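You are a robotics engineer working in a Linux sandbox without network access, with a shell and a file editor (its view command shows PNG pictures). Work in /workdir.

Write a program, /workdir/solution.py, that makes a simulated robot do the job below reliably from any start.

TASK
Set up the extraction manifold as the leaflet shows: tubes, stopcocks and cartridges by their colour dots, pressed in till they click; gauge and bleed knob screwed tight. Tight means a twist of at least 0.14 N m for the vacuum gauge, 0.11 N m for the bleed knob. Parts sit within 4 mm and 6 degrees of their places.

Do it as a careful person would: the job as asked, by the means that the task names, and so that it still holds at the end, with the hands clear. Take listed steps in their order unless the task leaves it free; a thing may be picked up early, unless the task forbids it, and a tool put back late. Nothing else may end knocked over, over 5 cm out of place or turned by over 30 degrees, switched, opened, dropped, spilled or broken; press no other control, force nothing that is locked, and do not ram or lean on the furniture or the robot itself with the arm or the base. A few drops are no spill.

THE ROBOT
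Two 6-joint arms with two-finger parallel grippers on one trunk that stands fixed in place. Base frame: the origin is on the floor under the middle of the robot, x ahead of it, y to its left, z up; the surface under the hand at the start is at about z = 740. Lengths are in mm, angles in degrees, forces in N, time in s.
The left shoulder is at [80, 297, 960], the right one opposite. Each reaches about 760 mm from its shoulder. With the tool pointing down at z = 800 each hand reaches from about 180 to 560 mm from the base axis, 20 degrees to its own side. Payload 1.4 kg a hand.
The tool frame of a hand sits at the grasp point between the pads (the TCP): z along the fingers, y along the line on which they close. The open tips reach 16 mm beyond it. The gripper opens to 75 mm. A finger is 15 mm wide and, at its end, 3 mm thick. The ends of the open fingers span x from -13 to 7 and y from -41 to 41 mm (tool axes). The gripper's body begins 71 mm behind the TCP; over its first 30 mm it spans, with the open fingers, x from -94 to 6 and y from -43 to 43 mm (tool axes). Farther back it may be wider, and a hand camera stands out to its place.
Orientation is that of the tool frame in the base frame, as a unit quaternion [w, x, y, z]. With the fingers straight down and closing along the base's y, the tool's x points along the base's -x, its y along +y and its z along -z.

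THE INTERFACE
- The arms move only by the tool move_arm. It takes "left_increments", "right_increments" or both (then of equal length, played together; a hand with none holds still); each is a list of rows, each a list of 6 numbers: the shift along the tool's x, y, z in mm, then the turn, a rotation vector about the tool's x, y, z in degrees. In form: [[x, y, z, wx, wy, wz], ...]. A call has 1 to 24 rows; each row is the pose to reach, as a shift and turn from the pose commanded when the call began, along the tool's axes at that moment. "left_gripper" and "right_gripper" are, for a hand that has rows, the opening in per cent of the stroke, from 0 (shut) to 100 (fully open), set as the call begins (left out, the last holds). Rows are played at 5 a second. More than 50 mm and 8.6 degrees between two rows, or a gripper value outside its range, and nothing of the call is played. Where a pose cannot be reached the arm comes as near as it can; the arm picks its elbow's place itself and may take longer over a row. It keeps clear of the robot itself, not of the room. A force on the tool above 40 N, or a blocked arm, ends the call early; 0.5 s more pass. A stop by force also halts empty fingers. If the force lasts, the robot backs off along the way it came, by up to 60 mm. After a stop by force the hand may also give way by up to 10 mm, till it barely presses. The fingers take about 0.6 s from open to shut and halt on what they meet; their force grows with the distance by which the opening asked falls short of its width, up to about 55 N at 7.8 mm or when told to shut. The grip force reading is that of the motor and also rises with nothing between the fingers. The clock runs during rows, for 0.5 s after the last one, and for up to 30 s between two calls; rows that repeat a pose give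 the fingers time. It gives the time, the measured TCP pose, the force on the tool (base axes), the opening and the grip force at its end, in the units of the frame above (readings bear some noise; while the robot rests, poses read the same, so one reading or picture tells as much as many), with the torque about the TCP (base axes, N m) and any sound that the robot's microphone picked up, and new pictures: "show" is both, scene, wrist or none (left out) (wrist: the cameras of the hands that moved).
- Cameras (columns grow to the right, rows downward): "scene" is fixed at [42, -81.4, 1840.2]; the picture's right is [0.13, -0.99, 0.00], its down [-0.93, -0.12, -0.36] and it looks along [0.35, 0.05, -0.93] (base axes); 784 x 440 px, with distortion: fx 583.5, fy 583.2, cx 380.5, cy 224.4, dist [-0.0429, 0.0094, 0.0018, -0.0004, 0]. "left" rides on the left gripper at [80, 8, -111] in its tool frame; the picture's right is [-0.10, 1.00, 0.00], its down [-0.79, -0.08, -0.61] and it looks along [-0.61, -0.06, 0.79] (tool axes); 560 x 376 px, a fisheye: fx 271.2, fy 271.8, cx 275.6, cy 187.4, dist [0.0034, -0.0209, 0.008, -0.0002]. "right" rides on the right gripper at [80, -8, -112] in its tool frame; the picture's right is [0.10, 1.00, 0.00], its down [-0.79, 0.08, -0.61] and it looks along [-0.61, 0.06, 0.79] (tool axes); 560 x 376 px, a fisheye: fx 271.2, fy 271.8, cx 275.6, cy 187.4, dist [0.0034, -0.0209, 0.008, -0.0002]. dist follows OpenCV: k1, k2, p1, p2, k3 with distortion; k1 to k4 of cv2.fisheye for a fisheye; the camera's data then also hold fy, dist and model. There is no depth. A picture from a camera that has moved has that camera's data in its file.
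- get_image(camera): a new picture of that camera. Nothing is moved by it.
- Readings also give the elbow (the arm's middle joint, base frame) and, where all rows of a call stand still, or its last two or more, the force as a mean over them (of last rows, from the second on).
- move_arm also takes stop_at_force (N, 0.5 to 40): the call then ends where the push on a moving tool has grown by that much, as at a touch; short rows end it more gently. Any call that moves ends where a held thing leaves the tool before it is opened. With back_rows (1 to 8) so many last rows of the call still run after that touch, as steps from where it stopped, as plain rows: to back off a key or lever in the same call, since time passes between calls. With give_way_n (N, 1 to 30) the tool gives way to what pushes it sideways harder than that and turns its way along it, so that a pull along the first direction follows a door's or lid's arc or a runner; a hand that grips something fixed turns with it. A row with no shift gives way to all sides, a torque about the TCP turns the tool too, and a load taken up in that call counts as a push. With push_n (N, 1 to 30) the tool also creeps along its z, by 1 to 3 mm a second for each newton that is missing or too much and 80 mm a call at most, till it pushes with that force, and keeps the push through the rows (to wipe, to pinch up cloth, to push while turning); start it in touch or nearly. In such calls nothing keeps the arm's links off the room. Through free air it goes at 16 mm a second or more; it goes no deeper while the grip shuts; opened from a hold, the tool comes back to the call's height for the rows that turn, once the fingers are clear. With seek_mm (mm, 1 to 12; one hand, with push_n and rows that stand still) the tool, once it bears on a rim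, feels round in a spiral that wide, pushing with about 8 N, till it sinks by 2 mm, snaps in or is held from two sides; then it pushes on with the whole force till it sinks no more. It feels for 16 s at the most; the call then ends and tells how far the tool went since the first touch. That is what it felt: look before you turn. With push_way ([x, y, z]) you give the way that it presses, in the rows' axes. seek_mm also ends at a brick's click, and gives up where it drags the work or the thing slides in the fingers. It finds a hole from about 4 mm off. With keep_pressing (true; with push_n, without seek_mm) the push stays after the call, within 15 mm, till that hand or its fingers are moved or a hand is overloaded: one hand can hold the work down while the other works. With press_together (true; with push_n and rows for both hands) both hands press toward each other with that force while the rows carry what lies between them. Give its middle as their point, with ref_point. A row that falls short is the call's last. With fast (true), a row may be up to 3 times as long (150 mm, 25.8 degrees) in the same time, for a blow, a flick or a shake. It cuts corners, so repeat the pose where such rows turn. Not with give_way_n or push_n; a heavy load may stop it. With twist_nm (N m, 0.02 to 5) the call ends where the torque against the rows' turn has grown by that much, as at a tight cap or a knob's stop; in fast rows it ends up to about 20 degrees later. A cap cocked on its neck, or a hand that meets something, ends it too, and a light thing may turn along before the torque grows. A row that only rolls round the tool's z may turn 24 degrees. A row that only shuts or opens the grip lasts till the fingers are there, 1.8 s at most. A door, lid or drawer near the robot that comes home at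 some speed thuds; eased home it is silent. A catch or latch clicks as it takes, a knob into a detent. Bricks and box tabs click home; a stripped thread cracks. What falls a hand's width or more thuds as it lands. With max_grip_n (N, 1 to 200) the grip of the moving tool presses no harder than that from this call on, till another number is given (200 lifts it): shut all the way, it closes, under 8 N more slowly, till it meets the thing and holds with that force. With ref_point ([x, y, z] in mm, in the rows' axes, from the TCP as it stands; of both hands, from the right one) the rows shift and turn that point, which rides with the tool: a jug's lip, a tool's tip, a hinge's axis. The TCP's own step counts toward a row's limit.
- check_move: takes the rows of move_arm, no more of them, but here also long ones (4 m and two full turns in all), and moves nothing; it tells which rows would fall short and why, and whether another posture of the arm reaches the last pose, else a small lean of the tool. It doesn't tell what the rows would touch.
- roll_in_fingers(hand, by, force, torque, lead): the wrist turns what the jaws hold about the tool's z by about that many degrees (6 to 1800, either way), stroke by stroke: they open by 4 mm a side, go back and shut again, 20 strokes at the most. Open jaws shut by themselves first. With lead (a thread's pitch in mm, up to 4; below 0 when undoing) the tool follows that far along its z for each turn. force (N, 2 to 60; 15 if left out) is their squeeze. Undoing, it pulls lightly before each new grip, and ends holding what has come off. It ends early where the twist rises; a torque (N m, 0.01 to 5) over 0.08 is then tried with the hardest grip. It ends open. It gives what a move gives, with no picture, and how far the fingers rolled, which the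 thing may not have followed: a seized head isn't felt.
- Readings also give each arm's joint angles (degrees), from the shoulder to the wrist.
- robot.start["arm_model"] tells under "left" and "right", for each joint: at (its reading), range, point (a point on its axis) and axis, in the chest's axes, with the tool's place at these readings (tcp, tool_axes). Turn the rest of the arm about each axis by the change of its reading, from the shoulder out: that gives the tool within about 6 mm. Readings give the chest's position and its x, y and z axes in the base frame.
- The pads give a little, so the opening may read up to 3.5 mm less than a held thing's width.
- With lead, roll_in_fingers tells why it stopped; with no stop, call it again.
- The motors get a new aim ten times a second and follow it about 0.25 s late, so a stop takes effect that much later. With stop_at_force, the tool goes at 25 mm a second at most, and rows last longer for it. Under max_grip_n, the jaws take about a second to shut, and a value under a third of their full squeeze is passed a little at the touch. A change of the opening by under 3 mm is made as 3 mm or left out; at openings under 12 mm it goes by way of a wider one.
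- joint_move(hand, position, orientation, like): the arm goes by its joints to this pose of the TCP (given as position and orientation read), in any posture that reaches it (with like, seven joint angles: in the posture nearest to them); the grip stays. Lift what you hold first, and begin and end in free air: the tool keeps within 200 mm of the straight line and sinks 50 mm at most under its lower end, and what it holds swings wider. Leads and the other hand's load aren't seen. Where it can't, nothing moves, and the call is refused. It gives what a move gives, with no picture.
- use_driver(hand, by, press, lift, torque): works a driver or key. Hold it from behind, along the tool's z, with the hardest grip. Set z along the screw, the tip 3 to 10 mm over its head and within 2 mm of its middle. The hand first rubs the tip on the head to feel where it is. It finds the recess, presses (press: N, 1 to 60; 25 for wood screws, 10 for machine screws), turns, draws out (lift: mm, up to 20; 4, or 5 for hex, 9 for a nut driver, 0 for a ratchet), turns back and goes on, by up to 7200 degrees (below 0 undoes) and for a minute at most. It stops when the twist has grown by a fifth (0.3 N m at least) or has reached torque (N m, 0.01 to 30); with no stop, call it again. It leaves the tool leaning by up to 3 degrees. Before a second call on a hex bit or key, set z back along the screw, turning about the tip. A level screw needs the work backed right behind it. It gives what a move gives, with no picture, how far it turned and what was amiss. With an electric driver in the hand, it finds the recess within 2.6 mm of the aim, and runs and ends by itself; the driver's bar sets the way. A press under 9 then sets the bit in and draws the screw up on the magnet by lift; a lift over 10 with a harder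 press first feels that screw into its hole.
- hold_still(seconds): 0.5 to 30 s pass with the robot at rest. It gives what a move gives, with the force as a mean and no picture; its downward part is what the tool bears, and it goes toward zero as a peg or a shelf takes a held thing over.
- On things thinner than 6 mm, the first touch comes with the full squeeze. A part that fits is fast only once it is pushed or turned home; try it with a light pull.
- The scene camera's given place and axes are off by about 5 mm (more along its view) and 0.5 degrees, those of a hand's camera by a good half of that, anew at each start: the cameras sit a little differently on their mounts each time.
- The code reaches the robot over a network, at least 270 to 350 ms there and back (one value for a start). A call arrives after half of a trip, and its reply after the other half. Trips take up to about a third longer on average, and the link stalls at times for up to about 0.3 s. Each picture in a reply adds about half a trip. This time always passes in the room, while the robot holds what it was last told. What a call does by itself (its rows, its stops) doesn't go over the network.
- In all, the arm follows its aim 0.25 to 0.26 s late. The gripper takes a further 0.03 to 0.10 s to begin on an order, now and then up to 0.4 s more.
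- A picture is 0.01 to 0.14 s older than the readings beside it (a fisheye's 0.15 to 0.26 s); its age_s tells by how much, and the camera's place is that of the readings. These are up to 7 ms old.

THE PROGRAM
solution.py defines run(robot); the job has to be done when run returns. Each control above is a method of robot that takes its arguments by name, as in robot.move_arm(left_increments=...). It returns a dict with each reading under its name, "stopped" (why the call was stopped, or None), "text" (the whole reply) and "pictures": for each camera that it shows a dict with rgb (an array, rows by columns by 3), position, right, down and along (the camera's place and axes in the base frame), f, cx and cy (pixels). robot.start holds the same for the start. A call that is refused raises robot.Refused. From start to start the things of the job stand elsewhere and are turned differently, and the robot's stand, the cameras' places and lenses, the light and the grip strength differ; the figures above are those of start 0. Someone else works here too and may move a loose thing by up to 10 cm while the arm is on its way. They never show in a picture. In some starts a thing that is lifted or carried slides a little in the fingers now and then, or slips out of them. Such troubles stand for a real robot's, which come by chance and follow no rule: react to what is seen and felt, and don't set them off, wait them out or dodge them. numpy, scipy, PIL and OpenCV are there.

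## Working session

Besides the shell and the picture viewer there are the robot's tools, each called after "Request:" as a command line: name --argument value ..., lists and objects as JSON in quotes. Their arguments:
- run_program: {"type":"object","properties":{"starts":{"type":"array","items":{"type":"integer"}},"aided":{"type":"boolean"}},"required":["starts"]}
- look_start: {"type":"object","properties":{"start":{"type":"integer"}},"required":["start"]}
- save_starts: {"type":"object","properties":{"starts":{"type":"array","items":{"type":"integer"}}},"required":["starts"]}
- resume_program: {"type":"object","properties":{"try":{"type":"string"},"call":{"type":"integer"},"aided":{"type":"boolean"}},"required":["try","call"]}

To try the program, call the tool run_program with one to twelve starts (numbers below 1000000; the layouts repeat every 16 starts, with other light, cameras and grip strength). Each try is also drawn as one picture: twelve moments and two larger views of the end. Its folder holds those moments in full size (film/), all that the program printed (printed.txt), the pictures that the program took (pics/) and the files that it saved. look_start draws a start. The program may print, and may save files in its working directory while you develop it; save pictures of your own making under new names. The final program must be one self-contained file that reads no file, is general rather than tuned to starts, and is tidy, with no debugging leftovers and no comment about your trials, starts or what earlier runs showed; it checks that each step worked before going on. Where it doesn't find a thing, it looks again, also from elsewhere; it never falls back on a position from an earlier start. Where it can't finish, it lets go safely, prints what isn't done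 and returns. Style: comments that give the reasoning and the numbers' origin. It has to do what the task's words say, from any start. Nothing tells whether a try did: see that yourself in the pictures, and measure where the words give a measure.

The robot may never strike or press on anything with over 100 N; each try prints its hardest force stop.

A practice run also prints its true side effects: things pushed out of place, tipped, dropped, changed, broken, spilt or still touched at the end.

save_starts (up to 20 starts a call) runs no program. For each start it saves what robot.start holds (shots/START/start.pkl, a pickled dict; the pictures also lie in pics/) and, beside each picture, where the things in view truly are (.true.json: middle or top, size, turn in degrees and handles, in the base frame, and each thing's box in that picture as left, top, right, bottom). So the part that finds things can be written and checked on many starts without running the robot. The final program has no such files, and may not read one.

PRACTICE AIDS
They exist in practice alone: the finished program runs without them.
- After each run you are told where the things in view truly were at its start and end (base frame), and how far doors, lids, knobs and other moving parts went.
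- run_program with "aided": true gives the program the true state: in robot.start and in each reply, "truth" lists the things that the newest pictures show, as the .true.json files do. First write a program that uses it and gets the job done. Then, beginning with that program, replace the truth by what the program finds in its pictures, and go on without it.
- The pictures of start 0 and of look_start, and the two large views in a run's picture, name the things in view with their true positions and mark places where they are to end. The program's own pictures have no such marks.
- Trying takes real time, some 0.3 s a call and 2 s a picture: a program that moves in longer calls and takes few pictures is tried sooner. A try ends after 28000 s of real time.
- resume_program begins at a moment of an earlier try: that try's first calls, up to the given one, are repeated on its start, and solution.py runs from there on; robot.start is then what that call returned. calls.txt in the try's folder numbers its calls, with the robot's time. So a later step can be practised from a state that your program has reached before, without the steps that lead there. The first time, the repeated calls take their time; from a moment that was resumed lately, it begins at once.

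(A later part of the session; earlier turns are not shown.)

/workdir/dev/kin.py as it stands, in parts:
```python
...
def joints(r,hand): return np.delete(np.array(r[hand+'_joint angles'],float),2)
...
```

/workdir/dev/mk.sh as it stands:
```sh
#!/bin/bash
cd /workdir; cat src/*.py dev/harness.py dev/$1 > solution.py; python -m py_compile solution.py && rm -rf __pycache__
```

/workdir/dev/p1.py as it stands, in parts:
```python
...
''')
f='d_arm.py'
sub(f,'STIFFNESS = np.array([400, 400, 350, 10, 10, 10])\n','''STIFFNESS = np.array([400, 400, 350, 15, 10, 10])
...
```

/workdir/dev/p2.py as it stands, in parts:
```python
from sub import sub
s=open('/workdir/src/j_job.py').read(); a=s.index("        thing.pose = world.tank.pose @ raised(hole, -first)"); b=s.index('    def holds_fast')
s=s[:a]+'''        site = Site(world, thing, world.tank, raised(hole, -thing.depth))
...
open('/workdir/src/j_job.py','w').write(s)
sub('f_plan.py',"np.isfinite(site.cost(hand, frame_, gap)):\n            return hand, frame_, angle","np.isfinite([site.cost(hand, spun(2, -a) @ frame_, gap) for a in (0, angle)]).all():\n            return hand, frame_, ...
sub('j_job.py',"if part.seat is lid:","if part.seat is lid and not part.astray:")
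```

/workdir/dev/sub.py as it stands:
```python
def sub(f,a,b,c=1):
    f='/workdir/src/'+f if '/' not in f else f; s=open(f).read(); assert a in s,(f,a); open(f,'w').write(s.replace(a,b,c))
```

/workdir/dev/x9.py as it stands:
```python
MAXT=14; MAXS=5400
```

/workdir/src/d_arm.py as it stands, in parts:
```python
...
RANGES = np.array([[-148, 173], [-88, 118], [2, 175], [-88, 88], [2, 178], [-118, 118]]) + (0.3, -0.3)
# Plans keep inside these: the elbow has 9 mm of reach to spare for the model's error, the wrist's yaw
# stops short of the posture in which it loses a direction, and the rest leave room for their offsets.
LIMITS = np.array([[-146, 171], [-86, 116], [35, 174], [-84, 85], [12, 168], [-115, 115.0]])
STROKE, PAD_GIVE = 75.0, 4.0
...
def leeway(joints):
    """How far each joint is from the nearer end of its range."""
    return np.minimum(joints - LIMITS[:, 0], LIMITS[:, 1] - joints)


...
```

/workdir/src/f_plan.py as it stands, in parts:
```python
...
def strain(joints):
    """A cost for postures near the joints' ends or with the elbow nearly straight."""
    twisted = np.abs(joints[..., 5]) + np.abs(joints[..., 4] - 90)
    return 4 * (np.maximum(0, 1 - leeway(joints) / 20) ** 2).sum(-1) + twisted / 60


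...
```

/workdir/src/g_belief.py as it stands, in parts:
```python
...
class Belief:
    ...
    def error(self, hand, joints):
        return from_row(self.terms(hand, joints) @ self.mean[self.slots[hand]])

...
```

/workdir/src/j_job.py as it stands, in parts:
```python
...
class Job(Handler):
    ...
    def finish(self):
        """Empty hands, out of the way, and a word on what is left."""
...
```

```bash
cd /workdir/dev; cat > /tmp/e1.py <<'EOF'
from sub import sub
sub('d_arm.py','''# Plans keep inside these: the elbow has 9 mm of reach to spare for the model's error, the wrist's yaw
# stops short of the posture in which it loses a direction, and the rest leave room for their offsets.
LIMITS = np.array([[-146, 171], [-86, 116], [35, 174], [-84, 85], [12, 168], [-115, 115.0]])''','''# Plans keep inside these: the elbow and the wrist's yaw stop short of the postures in which they lose
# a direction, and the roll short of its end by what its reading may be off.
LIMITS = np.array([[-148, 173], [-88, 118], [28, 175], [-88, 88], [12, 168], [-115, 115.0]])''')
sub('f_plan.py','''    """A cost for postures near the joints' ends or with the elbow nearly straight."""
    twisted = np.abs(joints[..., 5]) + np.abs(joints[..., 4] - 90)
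    return 4 * (np.maximum(0, 1 - leeway(joints) / 20) ** 2).sum(-1) + twisted / 60''','''    """A cost for postures near the joints' ends; the last 8 degrees may be needed to make up for the arm's error."""
    twisted, left = np.abs(joints[..., 5]) + np.abs(joints[..., 4] - 90), leeway(joints)
    return (4 * np.maximum(0, 1 - left / 20) ** 2 + np.maximum(0, 8 - left)).sum(-1) + twisted / 60''')
EOF
cp /tmp/e1.py e1.py; python e1.py; export OMP_NUM_THREADS=1; (python dry.py 3 0 1 2 4 5 6 7 > /tmp/d1.txt 2>&1 &) ; timeout 570 python dry.py 8 9 10 11 12 13 14 15 > /tmp/d2.txt 2>&1; sleep 20; sed 's/<[0-9]l z[0-9]* [0-9]*s>//g' /tmp/d1.txt /tmp/d2.txt | tr -s ' '
```

```text
3 gau:r45t-10h30(24) screw:r100@40 kno:r25h22 screw:r140@40 | rac:r-5>bench[ 430. -405.]^1 rac:r25 | tub:l35>rack tub:r25 tub:r50 tub:l55 tub:l35 tub:l45 | car:l-55h45(15)>tray drag:rhookx0L25t0[-130. 11.] lid:r-20 | plu:r20 sto:l60 sto:l50 sto:l45 sto:l40 sto:l35 | car:l60h45 car:l55h45 car:l50h45 car:l45h45 car:l45h45 | [33s 396 calls 2403 rows]
0 gau:r25h30 screw:r100@40 kno:r25h22 screw:r140@40 | rac:r20 | tub:l40 tub:r35 tub:l40 tub:l25 tub:l15 | car:l70h68(16)>tray drag:rhookx0L25t0[-129. 18.] lid:r10 | plu:r10 sto:r30 sto:r45 sto:r20 sto:l25 sto:l20 | car:l50h45 car:l40h45 car:l40h45 car:l35h45 car:l35h45 | [32s 354 calls 2162 rows]
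1 gau:r40h30 screw:l50@-10 kno:r30h22 screw:l40@0 | rac:r15 | tub:l30 tub:r25 tub:l35 tub:r20 tub:l15 | car:l50h58>tray lid:r10 | plu:r5 sto:l15>tray sto:r15 sto:l15>tray sto:r15 sto:r15 sto:l15 sto:l15 | car:l40h45 car:r20h45 car:r25h45 car:l25h45 car:l25h45 | [33s 405 calls 2638 rows]
2 gau:r15h37 screw:l90@40 kno:r-15h22 screw:r130@40 | rac:r20 | tub:l40 tub:r55 tub:l45 tub:l30 tub:l40 | car:l70h68(15)>tray lid:r30 | plu:r25 sto:r40 sto:l40 sto:r30 sto:l30 sto:l25 | car:l50h45 car:l45h45 car:l45h45 car:l40h45 car:l35h45 | [33s 364 calls 2293 rows]
4 gau:l40h30 screw:l100@40 kno:r35h22 screw:r130@40 | rac:r35 | tub:l30 tub:r65(16) tub:l35 tub:l20 tub:l20 | car:l135h58(19)>bench[310. 86.]^0 car:l60h45>tray lid:r-15>bench[ 415. -360.]^1 lid:r40 | plu:r30 sto:l35 sto:l30 sto:l25 sto:l20 sto:l20 | car:l40h45 car:l40h45 car:l35h45 car:l35h45 car:l35h45 | [43s 394 calls 2453 rows]
5 gau:l40h30 screw:r60@-30 kno:r35h22 screw:l40@0 | rac:r15 | tub:l30 tub:r60 tub:l35 tub:l20 tub:l15 | car:l110t13h45(15)>bench[250. 41.]^0 car:l65h58>tray lid:r0 | plu:l35 sto:l35 sto:l30 sto:l25 sto:l20 sto:l20 | car:l40h45 car:l35h45 car:l35h45 car:l35h45 car:l35h45 | [39s 387 calls 2485 rows]
6 gau:r-95h30>bench[280. 44.]^0 gau:l65h30 screw:r100@40 kno:l35h22 screw:r140@40 | rac:r15 | tub:r50 tub:r40 tub:l55 tub:r35 tub:r45 | car:l65h58>tray drag:rpinchx6L39t-12[-249. -26.] lid:r5 | plu:r10 sto:r25 sto:r30 sto:r20 sto:r40 sto:r20 | car:l60h45 car:l55h45 car:l55h45 car:l45h45 car:l45h45 | [33s 385 calls 2393 rows]
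7 gau:r20h30 screw:l40@-10 kno:l30h22 screw:l40@40 | rac:r15 | tub:l35 tub:r25 tub:l35 tub:r20 tub:l15 | car:l65h58(14)>tray lid:r0 | plu:r5 sto:l15>tray sto:r15 sto:l35 sto:r15 sto:l25 sto:l15 | car:l45h45 car:r15h45 car:l35h45 car:r20h45 car:l35h45 | [32s 398 calls 2738 rows]
8 gau:r20h30 screw:r100@40 kno:r-130h18(15)>bench[320. -18.]^0 kno:r55h22 screw:r140@40 | rac:r25 | tub:r60 tub:r45 tub:l45>rack tub:r20 tub:r40 tub:r50 | car:l-55h45>tray lid:r30 | plu:r15 sto:r40 sto:r50 sto:r20 sto:l50 sto:r30 | car:r65h58 car:r60h45 car:l60h45 car:l55h45 car:l50h45 | [35s 389 calls 2479 rows]
9 gau:r30t10h30 screw:r100@40 kno:r45h22 screw:r140@40 | rac:r25 | tub:r40 tub:r40 tub:l50 tub:r20 tub:r35 | car:l60h45>tray drag:rhookx-0L35t0[-180. 9.] lid:r-20 | plu:r15 sto:r25 sto:r35(14) sto:r20 sto:l35 sto:l30 | car:l60h45 car:l55h45 car:l50h45 car:l40h45 car:l40h45 | [25s 360 calls 2199 rows]
10 gau:l30h30 screw:l100@40 kno:l30h22 screw:r130@40 | rac:r40 | tub:l40 tub:l20>tray tub:r55 tub:l55 tub:l30 tub:l30 | car:l-60h68(18)>tray lid:r45 | plu:r35 sto:l45 sto:l40 sto:l35 sto:l30 sto:l30 | car:l50h45 car:l45h45 car:l45h45 car:l55h45 car:l40h45 | [36s 374 calls 2244 rows]
11 gau:r25h30 screw:r100@40 kno:r25h22 screw:r140@40 | rac:r40 | tub:l45 tub:r65(18) tub:l50 tub:l30 tub:l40 | car:l105h68(22)>bench[380. 355.]^0 car:l65h58>tray drag:rhookx-0L45t0[-197. -35.] lid:r0>bench[340. 0.]^1 lid:l55 | plu:r30 sto:l50 sto:l45 sto:l40 sto:l35 sto:l30 | car:l55h45 car:l50h45 car:l45h45 car:l45h45 car:l40h45 | [41s 402 calls 2472 rows]
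12 gau:r25h30 screw:r100@40 kno:r140h18>bench[284. 12.]^0 kno:l50h22 screw:r140@40 | rac:r20 | tub:l45 tub:r50 tub:l40 tub:l30 tub:l25 | car:l-55h45(14)>tray drag:rpinchx-0L0t-12[ 24. -168.] drag:rhookx-0L30t0[-158. -22.] lid:r10 | plu:r35 sto:r35 sto:r40 sto:r25 sto:r45 sto:r30 | car:l55h45 car:l50h45 car:l45h45 car:l40h45 car:l35h45 | [37s 399 calls 2556 rows]
13 gau:l20h30 screw:l90@40 kno:r25h22 screw:r120@40 | rac:r40 | tub:l20 tub:l10 tub:l25 tub:l20 tub:l10 | car:l70h58(23)>tray lid:r35 | plu:l20 sto:l20 sto:l20 sto:l20 sto:l20 sto:l20 | car:l25h45 car:l35h45 car:l35h45 car:l25h45 car:l25h45 | [34s 353 calls 2119 rows]
14 gau:r30h30 screw:r100@40 kno:r50h22 screw:r140@40 | rac:r25 | tub:l45 tub:r55 tub:l45 tub:l30 tub:l25 | car:l-90h45>bench[370. 326.]^0 car:l50h45>tray drag:rhookx-0L50t0[-201. 112.] lid:r-15 | plu:r20 sto:r50 sto:l45 sto:r30 sto:l35 sto:l25 | car:l55h45 car:l50h45 car:l45h45 car:l40h45 car:l35h45 | [38s 390 calls 2512 rows]
15 gau:r0h30 screw:r30@-10 kno:r-5h22 screw:l30@40 | rac:r10 | tub:r25 tub:r5 tub:l35 tub:r20 tub:r20 | car:l-55h45(14)>tray lid:r10 | plu:r-5 sto:r15 sto:l15>tray sto:r20 sto:r10 sto:l30 sto:r15 | car:r30h45 car:r15h45 car:r15h45 car:r15h45 car:r20h45 | [31s 374 calls 2454 rows]
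```

```bash
cd /workdir/dev; cat harness.py; cat mc.py; cat lib.py | head -30; cat ov.sh st.sh
```

```text
# ================================================================ development only
import pickle, time, sys, re, os, traceback, glob
np.set_printoptions(precision=1,suppress=True,linewidth=220)
class Log:
    def __init__(s,r,n=0):
        s.r=r; s.start=r.start; s.Refused=r.Refused; s.f=open('log.pkl','wb'); s.n=n; s.put('start',{},r.start); s.truth={}
    def put(s,name,kw,out):
        o=out
        if isinstance(out,dict):
            o=dict(out)
            if 'pictures' in o: o['pictures']={c:{k:(cv2.imencode('.png',v)[1].tobytes() if k=='rgb' else v) for k,v in p.items()} for c,p in o['pictures'].items()}
        pickle.dump((s.n,name,kw,o),s.f); s.f.flush(); s.n+=1
    def __getattr__(s,name):
        def call(**kw):
            if time.time()-T0>MAXS: raise Enough()
            try: out=getattr(s.r,name)(**kw)
            except s.r.Refused as e:
                s.put(name,kw,{'refused':str(e)}); raise
            s.put(name,kw,out); s.last=out
            for t in out.get('truth') or []: s.truth[t['name']]=t
            return out
        return call
LOG=None; T0=time.time(); OUT=None
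def say(*a):
    print(f'[{LOG.n-1} {time.time()-T0:.0f}s]',*a,file=OUT,flush=True)
def drawfit(fit,sc=2,im=None):
    p=fit.picture; im=cv2.resize(p.rgb,None,fx=sc,fy=sc,interpolation=cv2.INTER_CUBIC) if im is None else im
    for k,it in enumerate(fit.items,1):
        for u in p.project(apply(fit.view(k),fit.visible(k)[:,POINT])): cv2.circle(im,tuple(np.round(((u+.5)*sc-.5)*4).astype(int)),4,(0,255,0) if it['held'] else (255,0,255),-1,cv2.LINE_AA,2)
    return im
HELD=[None]
_ml=Scout.match_load
def match_load(self,view,picture):
    HELD[0]=_ml(self,view,picture); return HELD[0]
Scout.match_load=match_load
_match=Scout.match
def match(self,view,*a,**k):
    before=view.tool(); arm=view.arm; HELD[0]=None; g=arm.grasp
    fit,seen=_match(self,view,*a,**k); h=HELD[0]
    say('look',arm.hand[0],'d',to_row(inverse(before)@view.tool()),'sp',self.belief.spread(arm.hand,view.joints)[:3],' '.join(f"{t.name.replace(' ','_')}:{fit.items[n-1]['count']}/{fit.items[n-1]['share']*100:.0f}" for t,n in seen.items()),*(['HELD',h.change(1),h.last['count'],round(h.last['share'],2)] if h else ['HELD?'] if view.load else []))
    if view.n==LOG.n-1:
        im=drawfit(fit); im=drawfit(h,im=im) if h else im
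        cv2.imwrite(f'f{view.n:04d}.jpg',im[::-1,::-1,::-1],[1,85])
        with open('looks.pkl','ab') as f: pickle.dump(dict(n=view.n,hand=arm.hand,before=before,tool=view.tool(),mount=arm.mount,gap=view.gap,grasp=g,hold=arm.hold,load=view.load and view.load.name,spread=self.belief.spread(arm.hand,view.joints),things={t.name:(t.pose,t.seat and t.seat.name,t.depth) for t in self.world.placed()}),f)
    return fit,seen
Scout.match=match
_ti=Trouble.__init__
def ti(s,m):
    say('TROUBLE',m); Exception.__init__(s,m); TROUBLES[0]+=1
    if TROUBLES[0]>MAXT: raise Enough()
Trouble.__init__=ti
def traced(cls,name,fmt):
    f=getattr(cls,name)
    def g(self,*a,**k):
        say('>>',name,fmt(self,*a,**k)); return f(self,*a,**k)
    setattr(cls,name,g)
sitename=lambda s: f"{s.thing.name}@{s.seat.name if s.seat else 'bench'}{s.local[:3,3]}"
traced(Handler,'seize',lambda s,arm,site,n: f"{sitename(site)} {arm.hand} lean{site.table.lean[n]:.0f} tilt{site.table.tilt[n]:.0f} h{site.table.height[n]:.0f}")
traced(Handler,'put',lambda s,arm,site: sitename(site))
traced(Handler,'release',lambda s,arm,site,spin: f"off {s.offset(arm,site)} tilt {angle_between((arm.place()@arm.hold)[:3,2],site.at[:3,2]):.1f}")
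traced(Handler,'drag',lambda s,site: sitename(site))
traced(Scout,'relocate',lambda s,t,*a: t.name)
traced(Scout,'inspect',lambda s,t,p,r: f'{t.name} {p[:2]} missed {t.missed}')
traced(Job,'screw',lambda s,t: t.name)
_off=Handler.offset
def offset(s,arm,site):
    r=_off(s,arm,site); say('offset',r); return r
Handler.offset=offset
_vi=View.__init__
def vi(self,*a): _vi(self,*a); self.n=LOG.n-1
View.__init__=vi
_accept=Scout.accept
def accept(self,thing,s):
    _accept(self,thing,s); say('found',thing.name,'in',s.view.n,s.count,round(s.share,2),thing.pose[:3,3],thing.pose[:3,2],round(heading(thing.pose[:,0]),1))
Scout.accept=accept
_scan=Scout.scan
def scan(self,view,thing,*a):
    r=_scan(self,view,thing,*a)
    if r and (a or thing.kind in RESTS): say('scan',thing.name,view.n,' '.join(f'{s.merit:.0f}/{s.share*100:.0f}@{s.middle[0]:.0f},{s.middle[1]:.0f}^{s.pose[2,2]:.1f}' for s in r[:3]))
    return r
Scout.scan=scan
_play=Arm.play
def play(self,rows,opening=None,**o):
    r0=self.read; a0=self.aim; ok=_play(self,rows,opening,**o); want=a0@from_row(np.array(rows[-1],float))
    extra=[l[:150] for l in self.text.split('\n') if not re.match(r'(left|right)_|time|chest|stops so|(left|right) joints allow|truth',l)]
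    say(self.hand[0],len(rows),'d',self.read[:3,3]-r0[:3,3],'err',self.read[:3,3]-want[:3,3],round(apart(self.read,want)[1],1),'at',self.place()[:3,3],'F',self.force,'T',np.round(self.torque*100).astype(int),'gap',self.gap,{**o,**({} if opening is None else {'open':round(float(opening),1)})} or '',*extra)
    return ok
Arm.play=play
class Pk(pickle.Pickler):
    def persistent_id(s,o):
        if isinstance(o,Log): return 'LOG'
        if isinstance(o,type) and globals().get(o.__name__) is o and o.__module__==Scout.__module__: return o.__name__
class Un(pickle.Unpickler):
    def persistent_load(s,n): return LOG if n=='LOG' else globals()[n]
def checkpoint(job,tag=''):
    with open(f's{LOG.n-1:04d}.pkl','wb') as f: Pk(f).dump(job)
    say('CHECKPOINT',tag)
def stepped(name):
    f=getattr(Job,name)
    def g(self,thing,*a,**k):
        checkpoint(self,f'{name} {thing.name}'); return f(self,thing,*a,**k)
    setattr(Job,name,g)
for name in ('fit_valve','fit_into_tank','fit_tube','fit_on_lid','screw'): stepped(name)
def begin(robot,resume=None):
    global LOG,OUT
    OUT=open('trace.txt','w')
    if resume and robot.start['time']>0:
        LOG=Log(robot,resume[1]); job=Un(open(glob.glob(f'/workdir/runs/{resume[0]}*/s{resume[1]:04d}.pkl')[0],'rb')).load()
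        for t in job.world.things: t.paint(t.colour)
        return LOG,job
    LOG=Log(robot); return LOG,None
class Enough(Exception): pass
def run(robot):
    robot,job=begin(robot,RESUME)
    try:
        try:
            if job is None:
                job=Job(robot); job.survey()
            body(job)
        except Trouble as trouble:
            print(f'Stopped: {trouble}.')
        job.finish()
    except Enough: print("cut off by the harness")
    except Exception: print(traceback.format_exc()[-500:])
    print(f'calls {LOG.n} real {time.time()-T0:.0f}s cpu {time.process_time():.0f}s troubles {TROUBLES[0]}')
def body(job): job.assemble()
RESUME=None; MAXT=99; MAXS=1e9; TROUBLES=[0]
# mc.py kind reps [layouts]: dry planner on displaced things
from dry import *
import dry
dry.VERB=0
def stage(j,kind):
    w=j.world; T=w.tank.pose; order=['gauge','knob','rack','tube','cartridge','lid']; k=order.index({'tray':'tube'}.get(kind,kind))
    for t in (w.gauge,w.knob)[:k]: t.pose=T@pose((*VALVE_HOLES[t.kind],BLOCK_TOP-8)); t.seat=w.tank; t.done=True
    if k>2: w.rack.pose=raised(T,TANK_FLOOR); w.rack.done=True
    if k>3:
        for t in w.parts['tube']: t.pose=w.rack.pose@pose((PORTS[t.colour],0,4)); t.seat=w.rack; t.done=True
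    if k>4:
        for t in w.parts['cartridge']:
            if t.seat is None: s=free_holes(w,t)[0]; t.pose=s.at; t.seat=s.seat
def case(n,kind,rep):
    rng=np.random.default_rng(100*n+rep); j=Dry(n); w=j.world; stage(j,kind)
    t=[t for t in w.parts[kind] if t.seat is None][0] if kind=='cartridge' else getattr(w,kind)
    others=Solids([s for o in w.placed([t]+w.riders(t)) for s in o.solids()]); mid=apply(t.pose,(0,0,41 if kind=='cartridge' else 0))*(1,1,0)+BENCH*EZ
    for _ in range(300):
        p=mid+turn(2,rng.uniform(0,360))@EX*rng.uniform(40,100)
        T=spun(2,rng.uniform(0,360),p)@RESTS[kind][1] if kind in VALVE_HOLES else spun(2,rng.uniform(-10,10),p)@pose(-mid)@t.pose
        if others.distance(skin(t.solids(T))[:,:3],10).min()>(2 if kind in RESTS else 8) and skin(t.solids(T))[:,0].min()>178: break
    w.put(t,T); return j,t,p
if __name__=='__main__':
  kind=sys.argv[1]; bad=tot=0
  for n in list(map(int,sys.argv[3:])) or range(16):
    for rep in range(int(sys.argv[2])):
        j,t,p=case(n,kind,rep); w=j.world; OUT.clear(); t0=time.time(); h=heading(t.pose[:,2 if kind in RESTS else 0])
        try:
            if kind in VALVE_HOLES: j.fit_valve(t)
            elif kind=='cartridge': j.bring(t,lambda: [] if t.seat else free_holes(w,t))
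            elif kind=='tray':
                j.assemble(); assert not j.reasons
            else: j.fit_into_tank(t,TANK_FLOOR if kind=='rack' else LID_HEIGHT)
            ok=True
        except (Trouble,AssertionError): ok=False
        tot+=1; bad+=not ok
        print('ok ' if ok else 'BAD',kind,n,rep,p[:2],f'h{h:.0f}','r%.0f'%min(np.hypot(*(p-shoulder(h))[:2]) for h in HANDS),' '.join(OUT)[-200:],f'{time.time()-t0:.0f}s',flush=True)
  print('SUM',kind,bad,tot)
import glob
for f in sorted(glob.glob('/workdir/src/*.py')): exec(compile(open(f).read(),f,'exec'))
import tl, pickle
from tl import load, pics, montage, survey, truth0, rundir
def tcp(r,hand): return pose(r[hand+'_position'],Rotation.from_quat(np.roll(r[hand+'_orientation'],-1)).as_matrix())
def drawfit(fit,sc=2,im=None):
    p=fit.picture
    if im is None:
        im=p.rgb.copy(); im[p.hidden>0]=im[p.hidden>0]*.6+np.array([60,0,0])
        im=cv2.resize(im,None,fx=sc,fy=sc,interpolation=cv2.INTER_CUBIC)
    for k,it in enumerate(fit.items,1):
        e=fit.visible(k)
        for u in p.project(apply(fit.view(k),e[:,POINT])): cv2.circle(im,tuple(np.round(((u+.5)*sc-.5)*4).astype(int)),4,(255,0,255),-1,cv2.LINE_AA,2)
    return im
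#!/bin/bash
# ov.sh run [pattern]
grep -E "${2:-TROUBLE|>> (drag|relocate)}" /workdir/runs/${1/_/_start}/trace.txt | sed -e 's/  */ /g' -e 's/\[ /[/g' -e 's/ [0-9]*s\]/]/' | cut -c1-${W:-150}
#!/bin/bash
# st.sh from to run : compact move lines (at, F, T, gap)
W=400 ./tr.sh $1 $2 $3 | sed -E -e 's/ [0-9]+s\]/]/' -e 's/ d \[[^]]*\] err/ e/' -e 's/max_grip_n/G/; s/stop_at_force/S/; s/open: /o/' -e 's/stopped in row [0-9]+ \([a-z]+ hand\)://' -e 's/ sp \[[^]]*\]//' | cut -c1-${W:-150}
```

```bash
cd /workdir; cat src/b_shapes.py src/b_things.py
```

```text
# ---------------------------------------------------------------- edges and solids

# An edge sample: its point, its direction, the way to its inner side, the change of colour on
# stepping inside, a face that must look at the camera, one that must not, how squarely the first
# must, and whether the change may as well be the other way (shiny metal, unknown background).
POINT, ALONG, INWARD, TINT, SHOWN, TURNED = (slice(k, k + 3) for k in range(0, 18, 3))
LEAST, EITHER = 18, 19
NONE = np.zeros(3)
LIGHT = np.ones(3) / 3
# Apart from LIGHT the tints sum to nothing, so they don't care how bright the background is.
TINTS = {'red': (0.8, -0.4, -0.4), 'yellow': (0.45, 0.3, -0.75), 'green': (-0.7, 1, -0.3),
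         'blue': (-0.5, -0.3, 0.8), 'purple': (0.2, -1, 0.8), 'grey': (-0.5, -0.35, -0.15),
         'orange': (0.7, -0.1, -0.6), 'teal': (-1, 0.6, 0.4), 'brass': (0, 0.8, -0.8)}


def samples(points, along, inward, tint, shown=EZ, turned=NONE, least=0.15):
    columns = [np.broadcast_to(np.array(v, float), np.shape(points))
               for v in (points, along, inward, tint, shown, turned)]
    return np.column_stack(columns + [np.full(len(points), least), np.zeros(len(points))])


def line(start, end, inward, tint, step=10, **faces):
    start, end = np.array(start, float), np.array(end, float)
    count = max(2, round(np.linalg.norm(end - start) / step))
    points = start + (end - start) * ((np.arange(count) + 0.5) / count)[:, None]
    return samples(points, unit(end - start), inward, tint, **faces)


def spokes(count, phase=0.0):
    angles = (np.arange(count) + phase) * 2 * np.pi / count
    return np.column_stack([np.cos(angles), np.sin(angles), 0 * angles])


def ring(centre, radius, tint, count=12, shown=EZ):
    """The outline of a flat dot or hole."""
    out = spokes(count)
    return samples(centre + radius * out, np.cross(EZ, out), -out, tint, shown)


def frame(x, y, z, tint, centre=(0, 0), skyline=True, step=10):
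    """The outline of a level rectangle; as a skyline, only where no side face shows beside it."""
    half, centre = np.array([x, y, 0.0]), np.array([*centre, z], float)
    return np.vstack([line(centre + half * (out - side), centre + half * (out + side), -out, tint, step,
                           turned=out * skyline) for out, side in ((EX, EY), (-EX, EY), (EY, EX), (-EY, EX))])


def skirt(x, y, z, tint, centre=(0, 0), sides=(EX, -EX, EY, -EY)):
    """The lower edges of a box's side faces."""
    half, centre = np.array([x, y, 0.0]), np.array([*centre, z], float)
    return np.vstack([line(centre + half * (out - np.cross(EZ, out)), centre + half * (out + np.cross(EZ, out)),
                           EZ, tint, shown=out) for out in sides])


def posts(x, y, low, high, tint, centre):
    """The upright edges of a box, where they are its outline."""
    half, centre = np.array([x, y, 0.0]), np.array([*centre, 0.0])
    return np.vstack([line(centre + half * (out + side) + low * EZ, centre + half * (out + side) + high * EZ,
                           -half * (out + side), tint, 2, shown=out, turned=side, least=0)
                      for way in (1, -1) for out, side in zip(spokes(4), spokes(4, way))])


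def barrel(radius, low, high, tint, ends='bb', count=3):
    """A cylinder round z: its two flanks, and its ends as a band's border (b), free (f) or unseen."""
    out, edges = spokes(20), []
    for z, way in itertools.product(low + (high - low) * (np.arange(count) + 0.5) / count, (0.5, -0.5)):
        edges.append(samples(radius * out + z * EZ, EZ, -out, tint, spokes(20, way), spokes(20, -way), 0))
    out = spokes(14 if radius < 9 else 26)
    for z, way, end in ((low, -EZ, ends[0]), (high, EZ, ends[1])):
        rim = radius * out + z * EZ, np.cross(EZ, out)
        if end in 'bf':
            edges.append(samples(*rim, -way, tint, out, way * (end == 'f'), 0.2))
        if end == 'f':
            edges.append(samples(*rim, -out, tint, way, out, 0))
    return np.vstack(edges)


def near_rim(radius, z, face):
    """Where a cylinder's end meets its flank. Two opposite poses share their outline, but not this."""
    out = spokes(26)
    return either(samples(radius * out + z * EZ, np.cross(EZ, out), -out, LIGHT, face, -out, 0.25))


def coat(radius, low, high, bore=0.0):
    """Samples spread over a cylinder's flank and ends; the lower end has a hole."""
    flank = [samples(radius * spokes(12) + z * EZ, EZ, EZ, NONE, spokes(12), least=0.5) for z in np.linspace(low, high, 4)[1:3]]
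    ends = [ring((0, 0, z), r, NONE, 6, face) for z, face, inner in ((low, -EZ, bore), (high, EZ, 0))
            for r in np.linspace(inner, radius, 4)[1:3]]
    return np.vstack(flank + ends)


def either(edges):
    edges[:, EITHER] = 1
    return edges


def moved(T, edges):
    edges = edges.copy()
    for part in (POINT, ALONG, INWARD, SHOWN, TURNED):
        edges[:, part] = edges[:, part] @ T[:3, :3].T
    edges[:, POINT] += T[:3, 3]
    return edges


def block(x, y, z, rounded=0.0):
    """A solid from its three ranges: its pose, half sizes and the radius of its upright edges."""
    ranges = np.array([x, y, z], float)
    return pose(ranges.mean(1)), np.ptp(ranges, axis=1) / 2, rounded


def rod(radius, low, high, x=0.0, y=0.0):
    return block((x - radius, x + radius), (y - radius, y + radius), (low, high), radius)


class Solids:
    """A set of placed solids that tells how far points are from it."""

    def __init__(self, solids):
        self.poses = np.array([s[0] for s in solids]).reshape(-1, 4, 4)
        self.halves = np.array([s[1] for s in solids]).reshape(-1, 3)
        self.rounds = np.array([s[2] for s in solids])
        extent = np.einsum('mij,mj->mi', np.abs(self.poses[:, :3, :3]), self.halves)
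        self.low, self.high = self.poses[:, :3, 3] - extent, self.poses[:, :3, 3] + extent

    def distance(self, points, within):
        """Distance of each point, below 0 inside; exact only up to `within`."""
        result = np.full(len(points), float(within))
        near = ((self.low < points.max(0) + within) & (self.high > points.min(0) - within)).all(1)
        for m in np.flatnonzero(near):
            close = np.flatnonzero(((points > self.low[m] - within) & (points < self.high[m] + within)).all(1))
            if len(close):
                over = np.abs((points[close] - self.poses[m, :3, 3]) @ self.poses[m, :3, :3]) - self.halves[m]
                a, b = over[:, 0] + self.rounds[m], over[:, 1] + self.rounds[m]
                a, b = outside(a, b) - self.rounds[m], over[:, 2]
                result[close] = np.minimum(result[close], outside(a, b))
        return result

    def top(self, points):
        """How high the solids, which have to stand upright, reach over or under each point."""
        heights = np.full(points.shape[:-1], BENCH)
        for T, half, high in zip(self.poses, self.halves, self.high):
            inside = (np.abs((points[..., :2] - T[:2, 3]) @ T[:2, :2]) < half[:2]).all(-1)
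            heights[inside] = np.maximum(heights[inside], high[2])
        return heights


def outside(a, b):
    return np.hypot(np.maximum(a, 0), np.maximum(b, 0)) + np.minimum(np.maximum(a, b), 0)


# ---------------------------------------------------------------- the kit

# Frames: x runs from the red dot to the grey one, dots and levers face -y, z = 0 is the foot.
# The sizes were measured on the kit with the cameras.
COLOURS = ('red', 'yellow', 'green', 'blue', 'purple')
PORTS = dict(zip(COLOURS + ('grey',), 36 * (np.arange(6) - 2.5)))
TANK_FLOOR, TANK_RIM, BLOCK_TOP, RACK_TOP, LID_UNDER, LID_TOP, TRAY_TOP = 10, 122, 32, 60, 20, 42, 30
LID_HEIGHT = 104
VALVE_HOLES = {'gauge': (-32, -93.3), 'knob': (32, -93.3)}
# Rows of the tray: their y, the height of a part's foot in them, and the radius of their holes.
TRAY_ROWS = {'tube': (48, 4, 8.8), 'cartridge': (0, 4, 8.8), 'stopcock': (-48, 22, 2.6)}
TRAY_X = 42 * (np.arange(6) - 2.5)
# The coloured band of a part: its radius, and the heights between which it lies.
BANDS = {'tube': (8.1, 78.2, 96), 'cartridge': (7.8, 44.4, 64), 'stopcock': (5.9, 26, 34.7)}
# Parts that are the same at any spin about their axis.
SPINNING = ('tube', 'cartridge', 'plug', 'gauge', 'knob')


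def tank_shape():
    teal, centre = np.array(TINTS['teal']), (0, -79.7)
    edges = [frame(118.3, 45.2, TANK_RIM, teal, skyline=False), frame(111, 38, TANK_RIM, -teal, skyline=False),
             frame(56.3, 34.6, BLOCK_TOP, LIGHT, centre, step=7), skirt(56.3, 34.6, 1, LIGHT, centre, (EX, -EX, -EY)),
             ring((*VALVE_HOLES['gauge'], BLOCK_TOP), 6.5, -LIGHT), ring((*VALVE_HOLES['knob'], BLOCK_TOP), 4, -LIGHT)]
    glass = [block((-118.3, 118.3), y, (0, TANK_RIM)) for y in ((-45.2, -38), (38, 45.2))]
    glass += [block(x, (-45.2, 45.2), (0, TANK_RIM)) for x in ((-118.3, -111), (111, 118.3))]
    solids = [block((-56.3, 56.3), (-114.3, -45), (0, BLOCK_TOP)), block((56, 86), (-85, -74), (10, 22))]
    return edges, solids, glass


def rack_shape():
    edges = [frame(109, 36.3, RACK_TOP, LIGHT), skirt(109, 36.3, 0, LIGHT, sides=(EX, -EX))]
    for colour, x in PORTS.items():
        edges += [ring((x, -24.2, RACK_TOP), 6.7, TINTS[colour], 10), ring((x, 0, RACK_TOP), 8.5, -LIGHT, 10)]
    return edges, [block((-109, 109), (-36, 36), (0, RACK_TOP)), block((-3, 3), (-15, 15), (RACK_TOP, 108))], []


def lid_shape():
    edges = [frame(122, 48, 30, LIGHT), skirt(122, 48, LID_UNDER, LIGHT), frame(109, 12.2, LID_TOP, (-0.6, -0.6, 1.3))]
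    for colour, x in PORTS.items():
        edges += [ring((x, -29.2, 30), 7.6, TINTS[colour], 10), ring((x, 0, LID_TOP), 2.8, -LIGHT, 8)]
    solids = [block((-122, 122), (-48, 48), (LID_UNDER, 30)), block((-109, 109), (-12, 12), (30, LID_TOP))]
    return edges, solids, [block((-109, 109), (-36, 36), (0, LID_UNDER))]


def tray_shape():
    return [frame(128, 70, TRAY_TOP, LIGHT, skyline=False)], [block((-128, 128), (-70, 70), (0, TRAY_TOP))], []


def stand_shape():
    edges = [frame(65, 28, 15, LIGHT, skyline=False, step=7), ring((-32, 0, 15), 7, -LIGHT), ring((32, 0, 15), 4.4, -LIGHT)]
    return edges, [block((-65, 65), (-28, 28), (0, 15))], []


def leaflet_shape():
    sheet = spun(0, 60, (0, 0, 3))
    edges = [line((-211, 0, 0), (211, 0, 0), EY, LIGHT)]
    edges += [line((x, 0, 0), (x, 150, 0), -np.sign(x) * EX, LIGHT) for x in (-211, 211)]
    board = block((-211, 211), (0, 350), (-30, 0))
    return [moved(sheet, np.vstack(edges))], [(sheet @ board[0], *board[1:]), block((-211, 211), (0, 160), (0, 6))], []


def tube_shape(colour=None):
    edges = [barrel(8.1, 40, 100, LIGHT, '-f'), barrel(8.1, 8, 40, LIGHT, '--')]
    if colour:
        edges.append(barrel(*BANDS['tube'], TINTS[colour]))
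    return edges, [], [rod(8, 0, 100)]


def cartridge_shape(colour=None):
    edges = [barrel(10.5, 72.5, 74, LIGHT, '-f', 1), barrel(7.7, 11, 44, LIGHT, '--', 5), barrel(1.9, 0, 6, LIGHT, 'f-')]
    if colour:
        edges.append(barrel(*BANDS['cartridge'], TINTS[colour]))
    return edges, [rod(7.8, 9, 73), rod(10.5, 72.5, 74), rod(2, 0, 9)], []


def stopcock_shape(colour=None):
    edges = [ring((0, 0, 35), 2.7, -LIGHT, 8)]
    if colour:
        edges += [barrel(*BANDS['stopcock'], TINTS[colour], 'bf', 2), posts(1.5, 2, 10, 26, TINTS[colour], (0, -12))]
    return edges, [rod(6, 8, 35), rod(2, 0, 8), block((-3.5, 3.5), (-15, 0), (10, 25))], []


def plug_shape():
    return [ring((0, 0, 26), 5.7, LIGHT), barrel(5.7, 8, 25, -LIGHT, 'b-', 2)], [rod(5.7, 8, 26), rod(2, 0, 8)], []


def gauge_shape():
    edges = [ring((0, 0, 39.6), 20.6, LIGHT, 36), either(barrel(20.7, 18.1, 40, LIGHT, 'ff')), near_rim(20.3, 18.6, -EZ),
             barrel(5.5, 0, 10, TINTS['brass'], 'f-'), barrel(9.3, 9.2, 18, TINTS['brass'], 'f-')]
    return edges, [rod(21, 18, 40), rod(9, 10, 18), rod(5.5, 0, 10)], []


def knob_shape():
    edges = [barrel(12.9, 13.4, 28.4, TINTS['orange'], 'ff'), barrel(3.6, 0, 9.7, TINTS['brass'], 'f-', 2),
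             barrel(7, 9.7, 13.4, TINTS['brass'], '--', 1), ring((0, 0, 9.7), 7, (-1, 0.7, 0.3), 14, -EZ),
             near_rim(12.7, 28.4, EZ), near_rim(12.7, 13.4, -EZ)]
    return edges, [rod(13, 14, 28), rod(3.6, 0, 14)], []


SHAPES = dict(tank=tank_shape, rack=rack_shape, lid=lid_shape, tray=tray_shape, stand=stand_shape,
              leaflet=leaflet_shape, tube=tube_shape, cartridge=cartridge_shape, stopcock=stopcock_shape,
              plug=plug_shape, gauge=gauge_shape, knob=knob_shape)
# The valve parts are nearly as round as balls, so their colours have to tell how they lie: each
# surface with its colour, the merit of showing it, and the cost of not showing it.
COATS = {'gauge': [(coat(5.5, 0, 16), 'brass', 20, 8), (coat(21, 18, 40, 11), 'dull', 0, 100)],
         'knob': [(coat(3.6, 0, 12), 'brass', 15, 4), (coat(13, 14, 28, 7), 'orange', 0, 20)]}


def on_side(radius, middle, slant=0.0):
    return spun(1, 90 - slant, (0, 0, radius)) @ pose((0, 0, -middle))


# The ways in which a thing can rest on the bench; those not named only stand.
RESTS = {'gauge': [pose(), on_side(21, 29), spun(1, 180, (0, 0, 40))],
         'knob': [pose(), on_side(13, 21), spun(1, 180, (0, 0, 28)), on_side(14.7, 21, 33)],
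         'cartridge': [on_side(9.1, 41, 2.5)], 'tube': [on_side(8, 50)],
         'stopcock': [on_side(6, 21) @ spun(2, roll) for roll in (-15, -90, -165)], 'plug': [on_side(5.7, 17)]}
# One that fell or was pushed may also lean on something.
PROPPED = {'gauge': [on_side(23, 29, slant) for slant in (-22, 22)], 'knob': [on_side(14, 21, -22)],
           'cartridge': [on_side(18, 41, slant) for slant in (-20, 20)], 'tube': [on_side(22, 50, slant) for slant in (-18, 18)]}


class Thing:
    """A part of the kit and what is known of it."""

    def __init__(self, kind, colour=None):
        self.kind = kind
        self.pose = None
        self.seat, self.depth = None, 0.0
        self.holder, self.missed = None, 0
        self.astray = self.vouched = self.done = False
        self.paint(colour)

    def paint(self, colour):
        self.colour = colour
        self.name = f'{colour} {self.kind}' if colour else self.kind
        edges, self.opaque, self.clear = SHAPES[self.kind](*[colour] * (self.kind in TRAY_ROWS))
        self.edges = np.vstack(edges)

    def solids(self, at=None, clear=True):
        at = self.pose if at is None else at
        return [(at @ T, half, rounded) for T, half, rounded in self.opaque + self.clear * clear]

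    def is_round(self):
        """Whether it stands so that turning it on the bench changes nothing."""
        return self.kind in SPINNING and abs(self.pose[2, 2]) > 0.9

    def rests(self, at):
        """Whether this is a pose in which it lies on the bench."""
        return any(np.abs(at[2] - raised(rest, BENCH)[2]).max() < 1e-3 for rest in RESTS.get(self.kind, [pose()]))

    def marks(self):
        """Points of the thing by whose colour it can be picked out of a picture."""
        if self.kind in ('rack', 'lid'):
            y, z = (-24.2, RACK_TOP) if self.kind == 'rack' else (-29.2, 30)
            return [((PORTS[colour], y, z), colour) for colour in COLOURS]
        if self.kind in BANDS:
            return [((0, 0, np.mean(BANDS[self.kind][1:])), self.colour)]
        return dict(tank=[((0, -41.6, TANK_RIM), 'teal'), ((0, 41.6, TANK_RIM), 'teal')],
                    tray=[((105, 20, TRAY_TOP), 'pale')], stand=[((0, 0, 15), 'pale')],
                    leaflet=[((0, 5, 12), 'pale')], plug=[((0, 0, 17), 'pale')],
                    gauge=[((0, 0, 36), 'pale'), ((0, 0, 8), 'yellow')], knob=[((0, 0, 21), 'orange')])[self.kind]
```

```bash
cd /workdir/dev; cat > e1.py <<'EOF'
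from sub import sub
sub('j_job.py','''    except Trouble as trouble:
        print(f'Stopped: {trouble}.')
    job.finish()''','''    except Exception as trouble:
        # Whatever has gone wrong, the hands are still to be emptied and the rest is to be reported.
        print(f'Stopped: {trouble}.')
    job.finish()''')
EOF
python e1.py; export OMP_NUM_THREADS=1; (timeout 500 python mc.py gauge 3 9 3 > /tmp/m1.txt 2>&1 &); timeout 500 python mc.py cartridge 2 0 1 2 3 4 5 6 7 > /tmp/m2.txt 2>&1; sleep 15; cut -c1-220 /tmp/m1.txt /tmp/m2.txt
```

```text
ok  gauge 9 0 [ 683. -184.] h-33 r633 fetch gau:r70t-10h34(18) screw:r100@40 9s
ok  gauge 9 1 [ 653. -226.] h111 r597 fetch gau:r65h30 screw:r100@40 6s
ok  gauge 9 2 [668. -95.] h-73 r642 gau:r-55t-20h34(27) screw:r100@40 5s
BAD gauge 3 0 [ 611. -164.] h137 r568 fetch !no hand gets at the gauge! 4s
BAD gauge 3 1 [604. -69.] h125 r591 fetch !no hand gets at the gauge! 3s
ok  gauge 3 2 [ 651. -182.] h-1 r603 fetch gau:r65t-10h30 screw:r100@40 6s
SUM gauge 2 6
ok  cartridge 0 0 [508. 334.] h74 r449 car:l65h45(16)>tray 2s
ok  cartridge 0 1 [448. 370.] h76 r394 car:l60h45>tray 2s
ok  cartridge 1 0 [447. 428.] h120 r408 car:l50h58>tray 2s
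ok  cartridge 1 1 [410. 380.] h124 r359 car:l50h58>tray 2s
ok  cartridge 2 0 [538. 354.] h97 r481 car:l60h45>tray 1s
ok  cartridge 2 1 [659. 413.] h106 r609 car:l90h68(18)>bench[280.  56.]^0 car:l65h58>tray 11s
ok  cartridge 3 0 [405. 304.] h-164 r345 car:l-55h45(15)>tray 1s
ok  cartridge 3 1 [398. 399.] h-164 r352 car:l-55h45(14)>tray 1s
ok  cartridge 4 0 [681. 519.] h70 r658 fetch car:l55h45>tray 9s
ok  cartridge 4 1 [635. 387.] h51 r581 car:l120h45(17)>bench[310.  86.]^0 car:l60h45>tray 9s
ok  cartridge 5 0 [482.  42.] h-2 r495 car:l90h45(14)>bench[250.  41.]^0 car:l65h58>tray 7s
ok  cartridge 5 1 [530. -61.] h-1 r527 fetch car:r55h45>tray 9s
ok  cartridge 6 0 [584. 367.] h-95 r528 car:l60h45>tray 2s
ok  cartridge 6 1 [593. 292.] h-98 r533 car:l70h68(15)>tray 1s
ok  cartridge 7 0 [398. 435.] h9 r364 car:l70h68>tray 2s
ok  cartridge 7 1 [486. 335.] h6 r427 car:l85h45>bench[430. 319.]^0 car:l50h58>tray 7s
SUM cartridge 0 16
```

```bash
cd /workdir/dev; ./mk.sh x9.py; rm -rf ../src_027; cp -r ../src ../src_027; df -h /workdir | tail -1; du -sh ../runs
```

```text
/dev/vda        252G  6.6G   75G   9% /
5.1G	../runs
```

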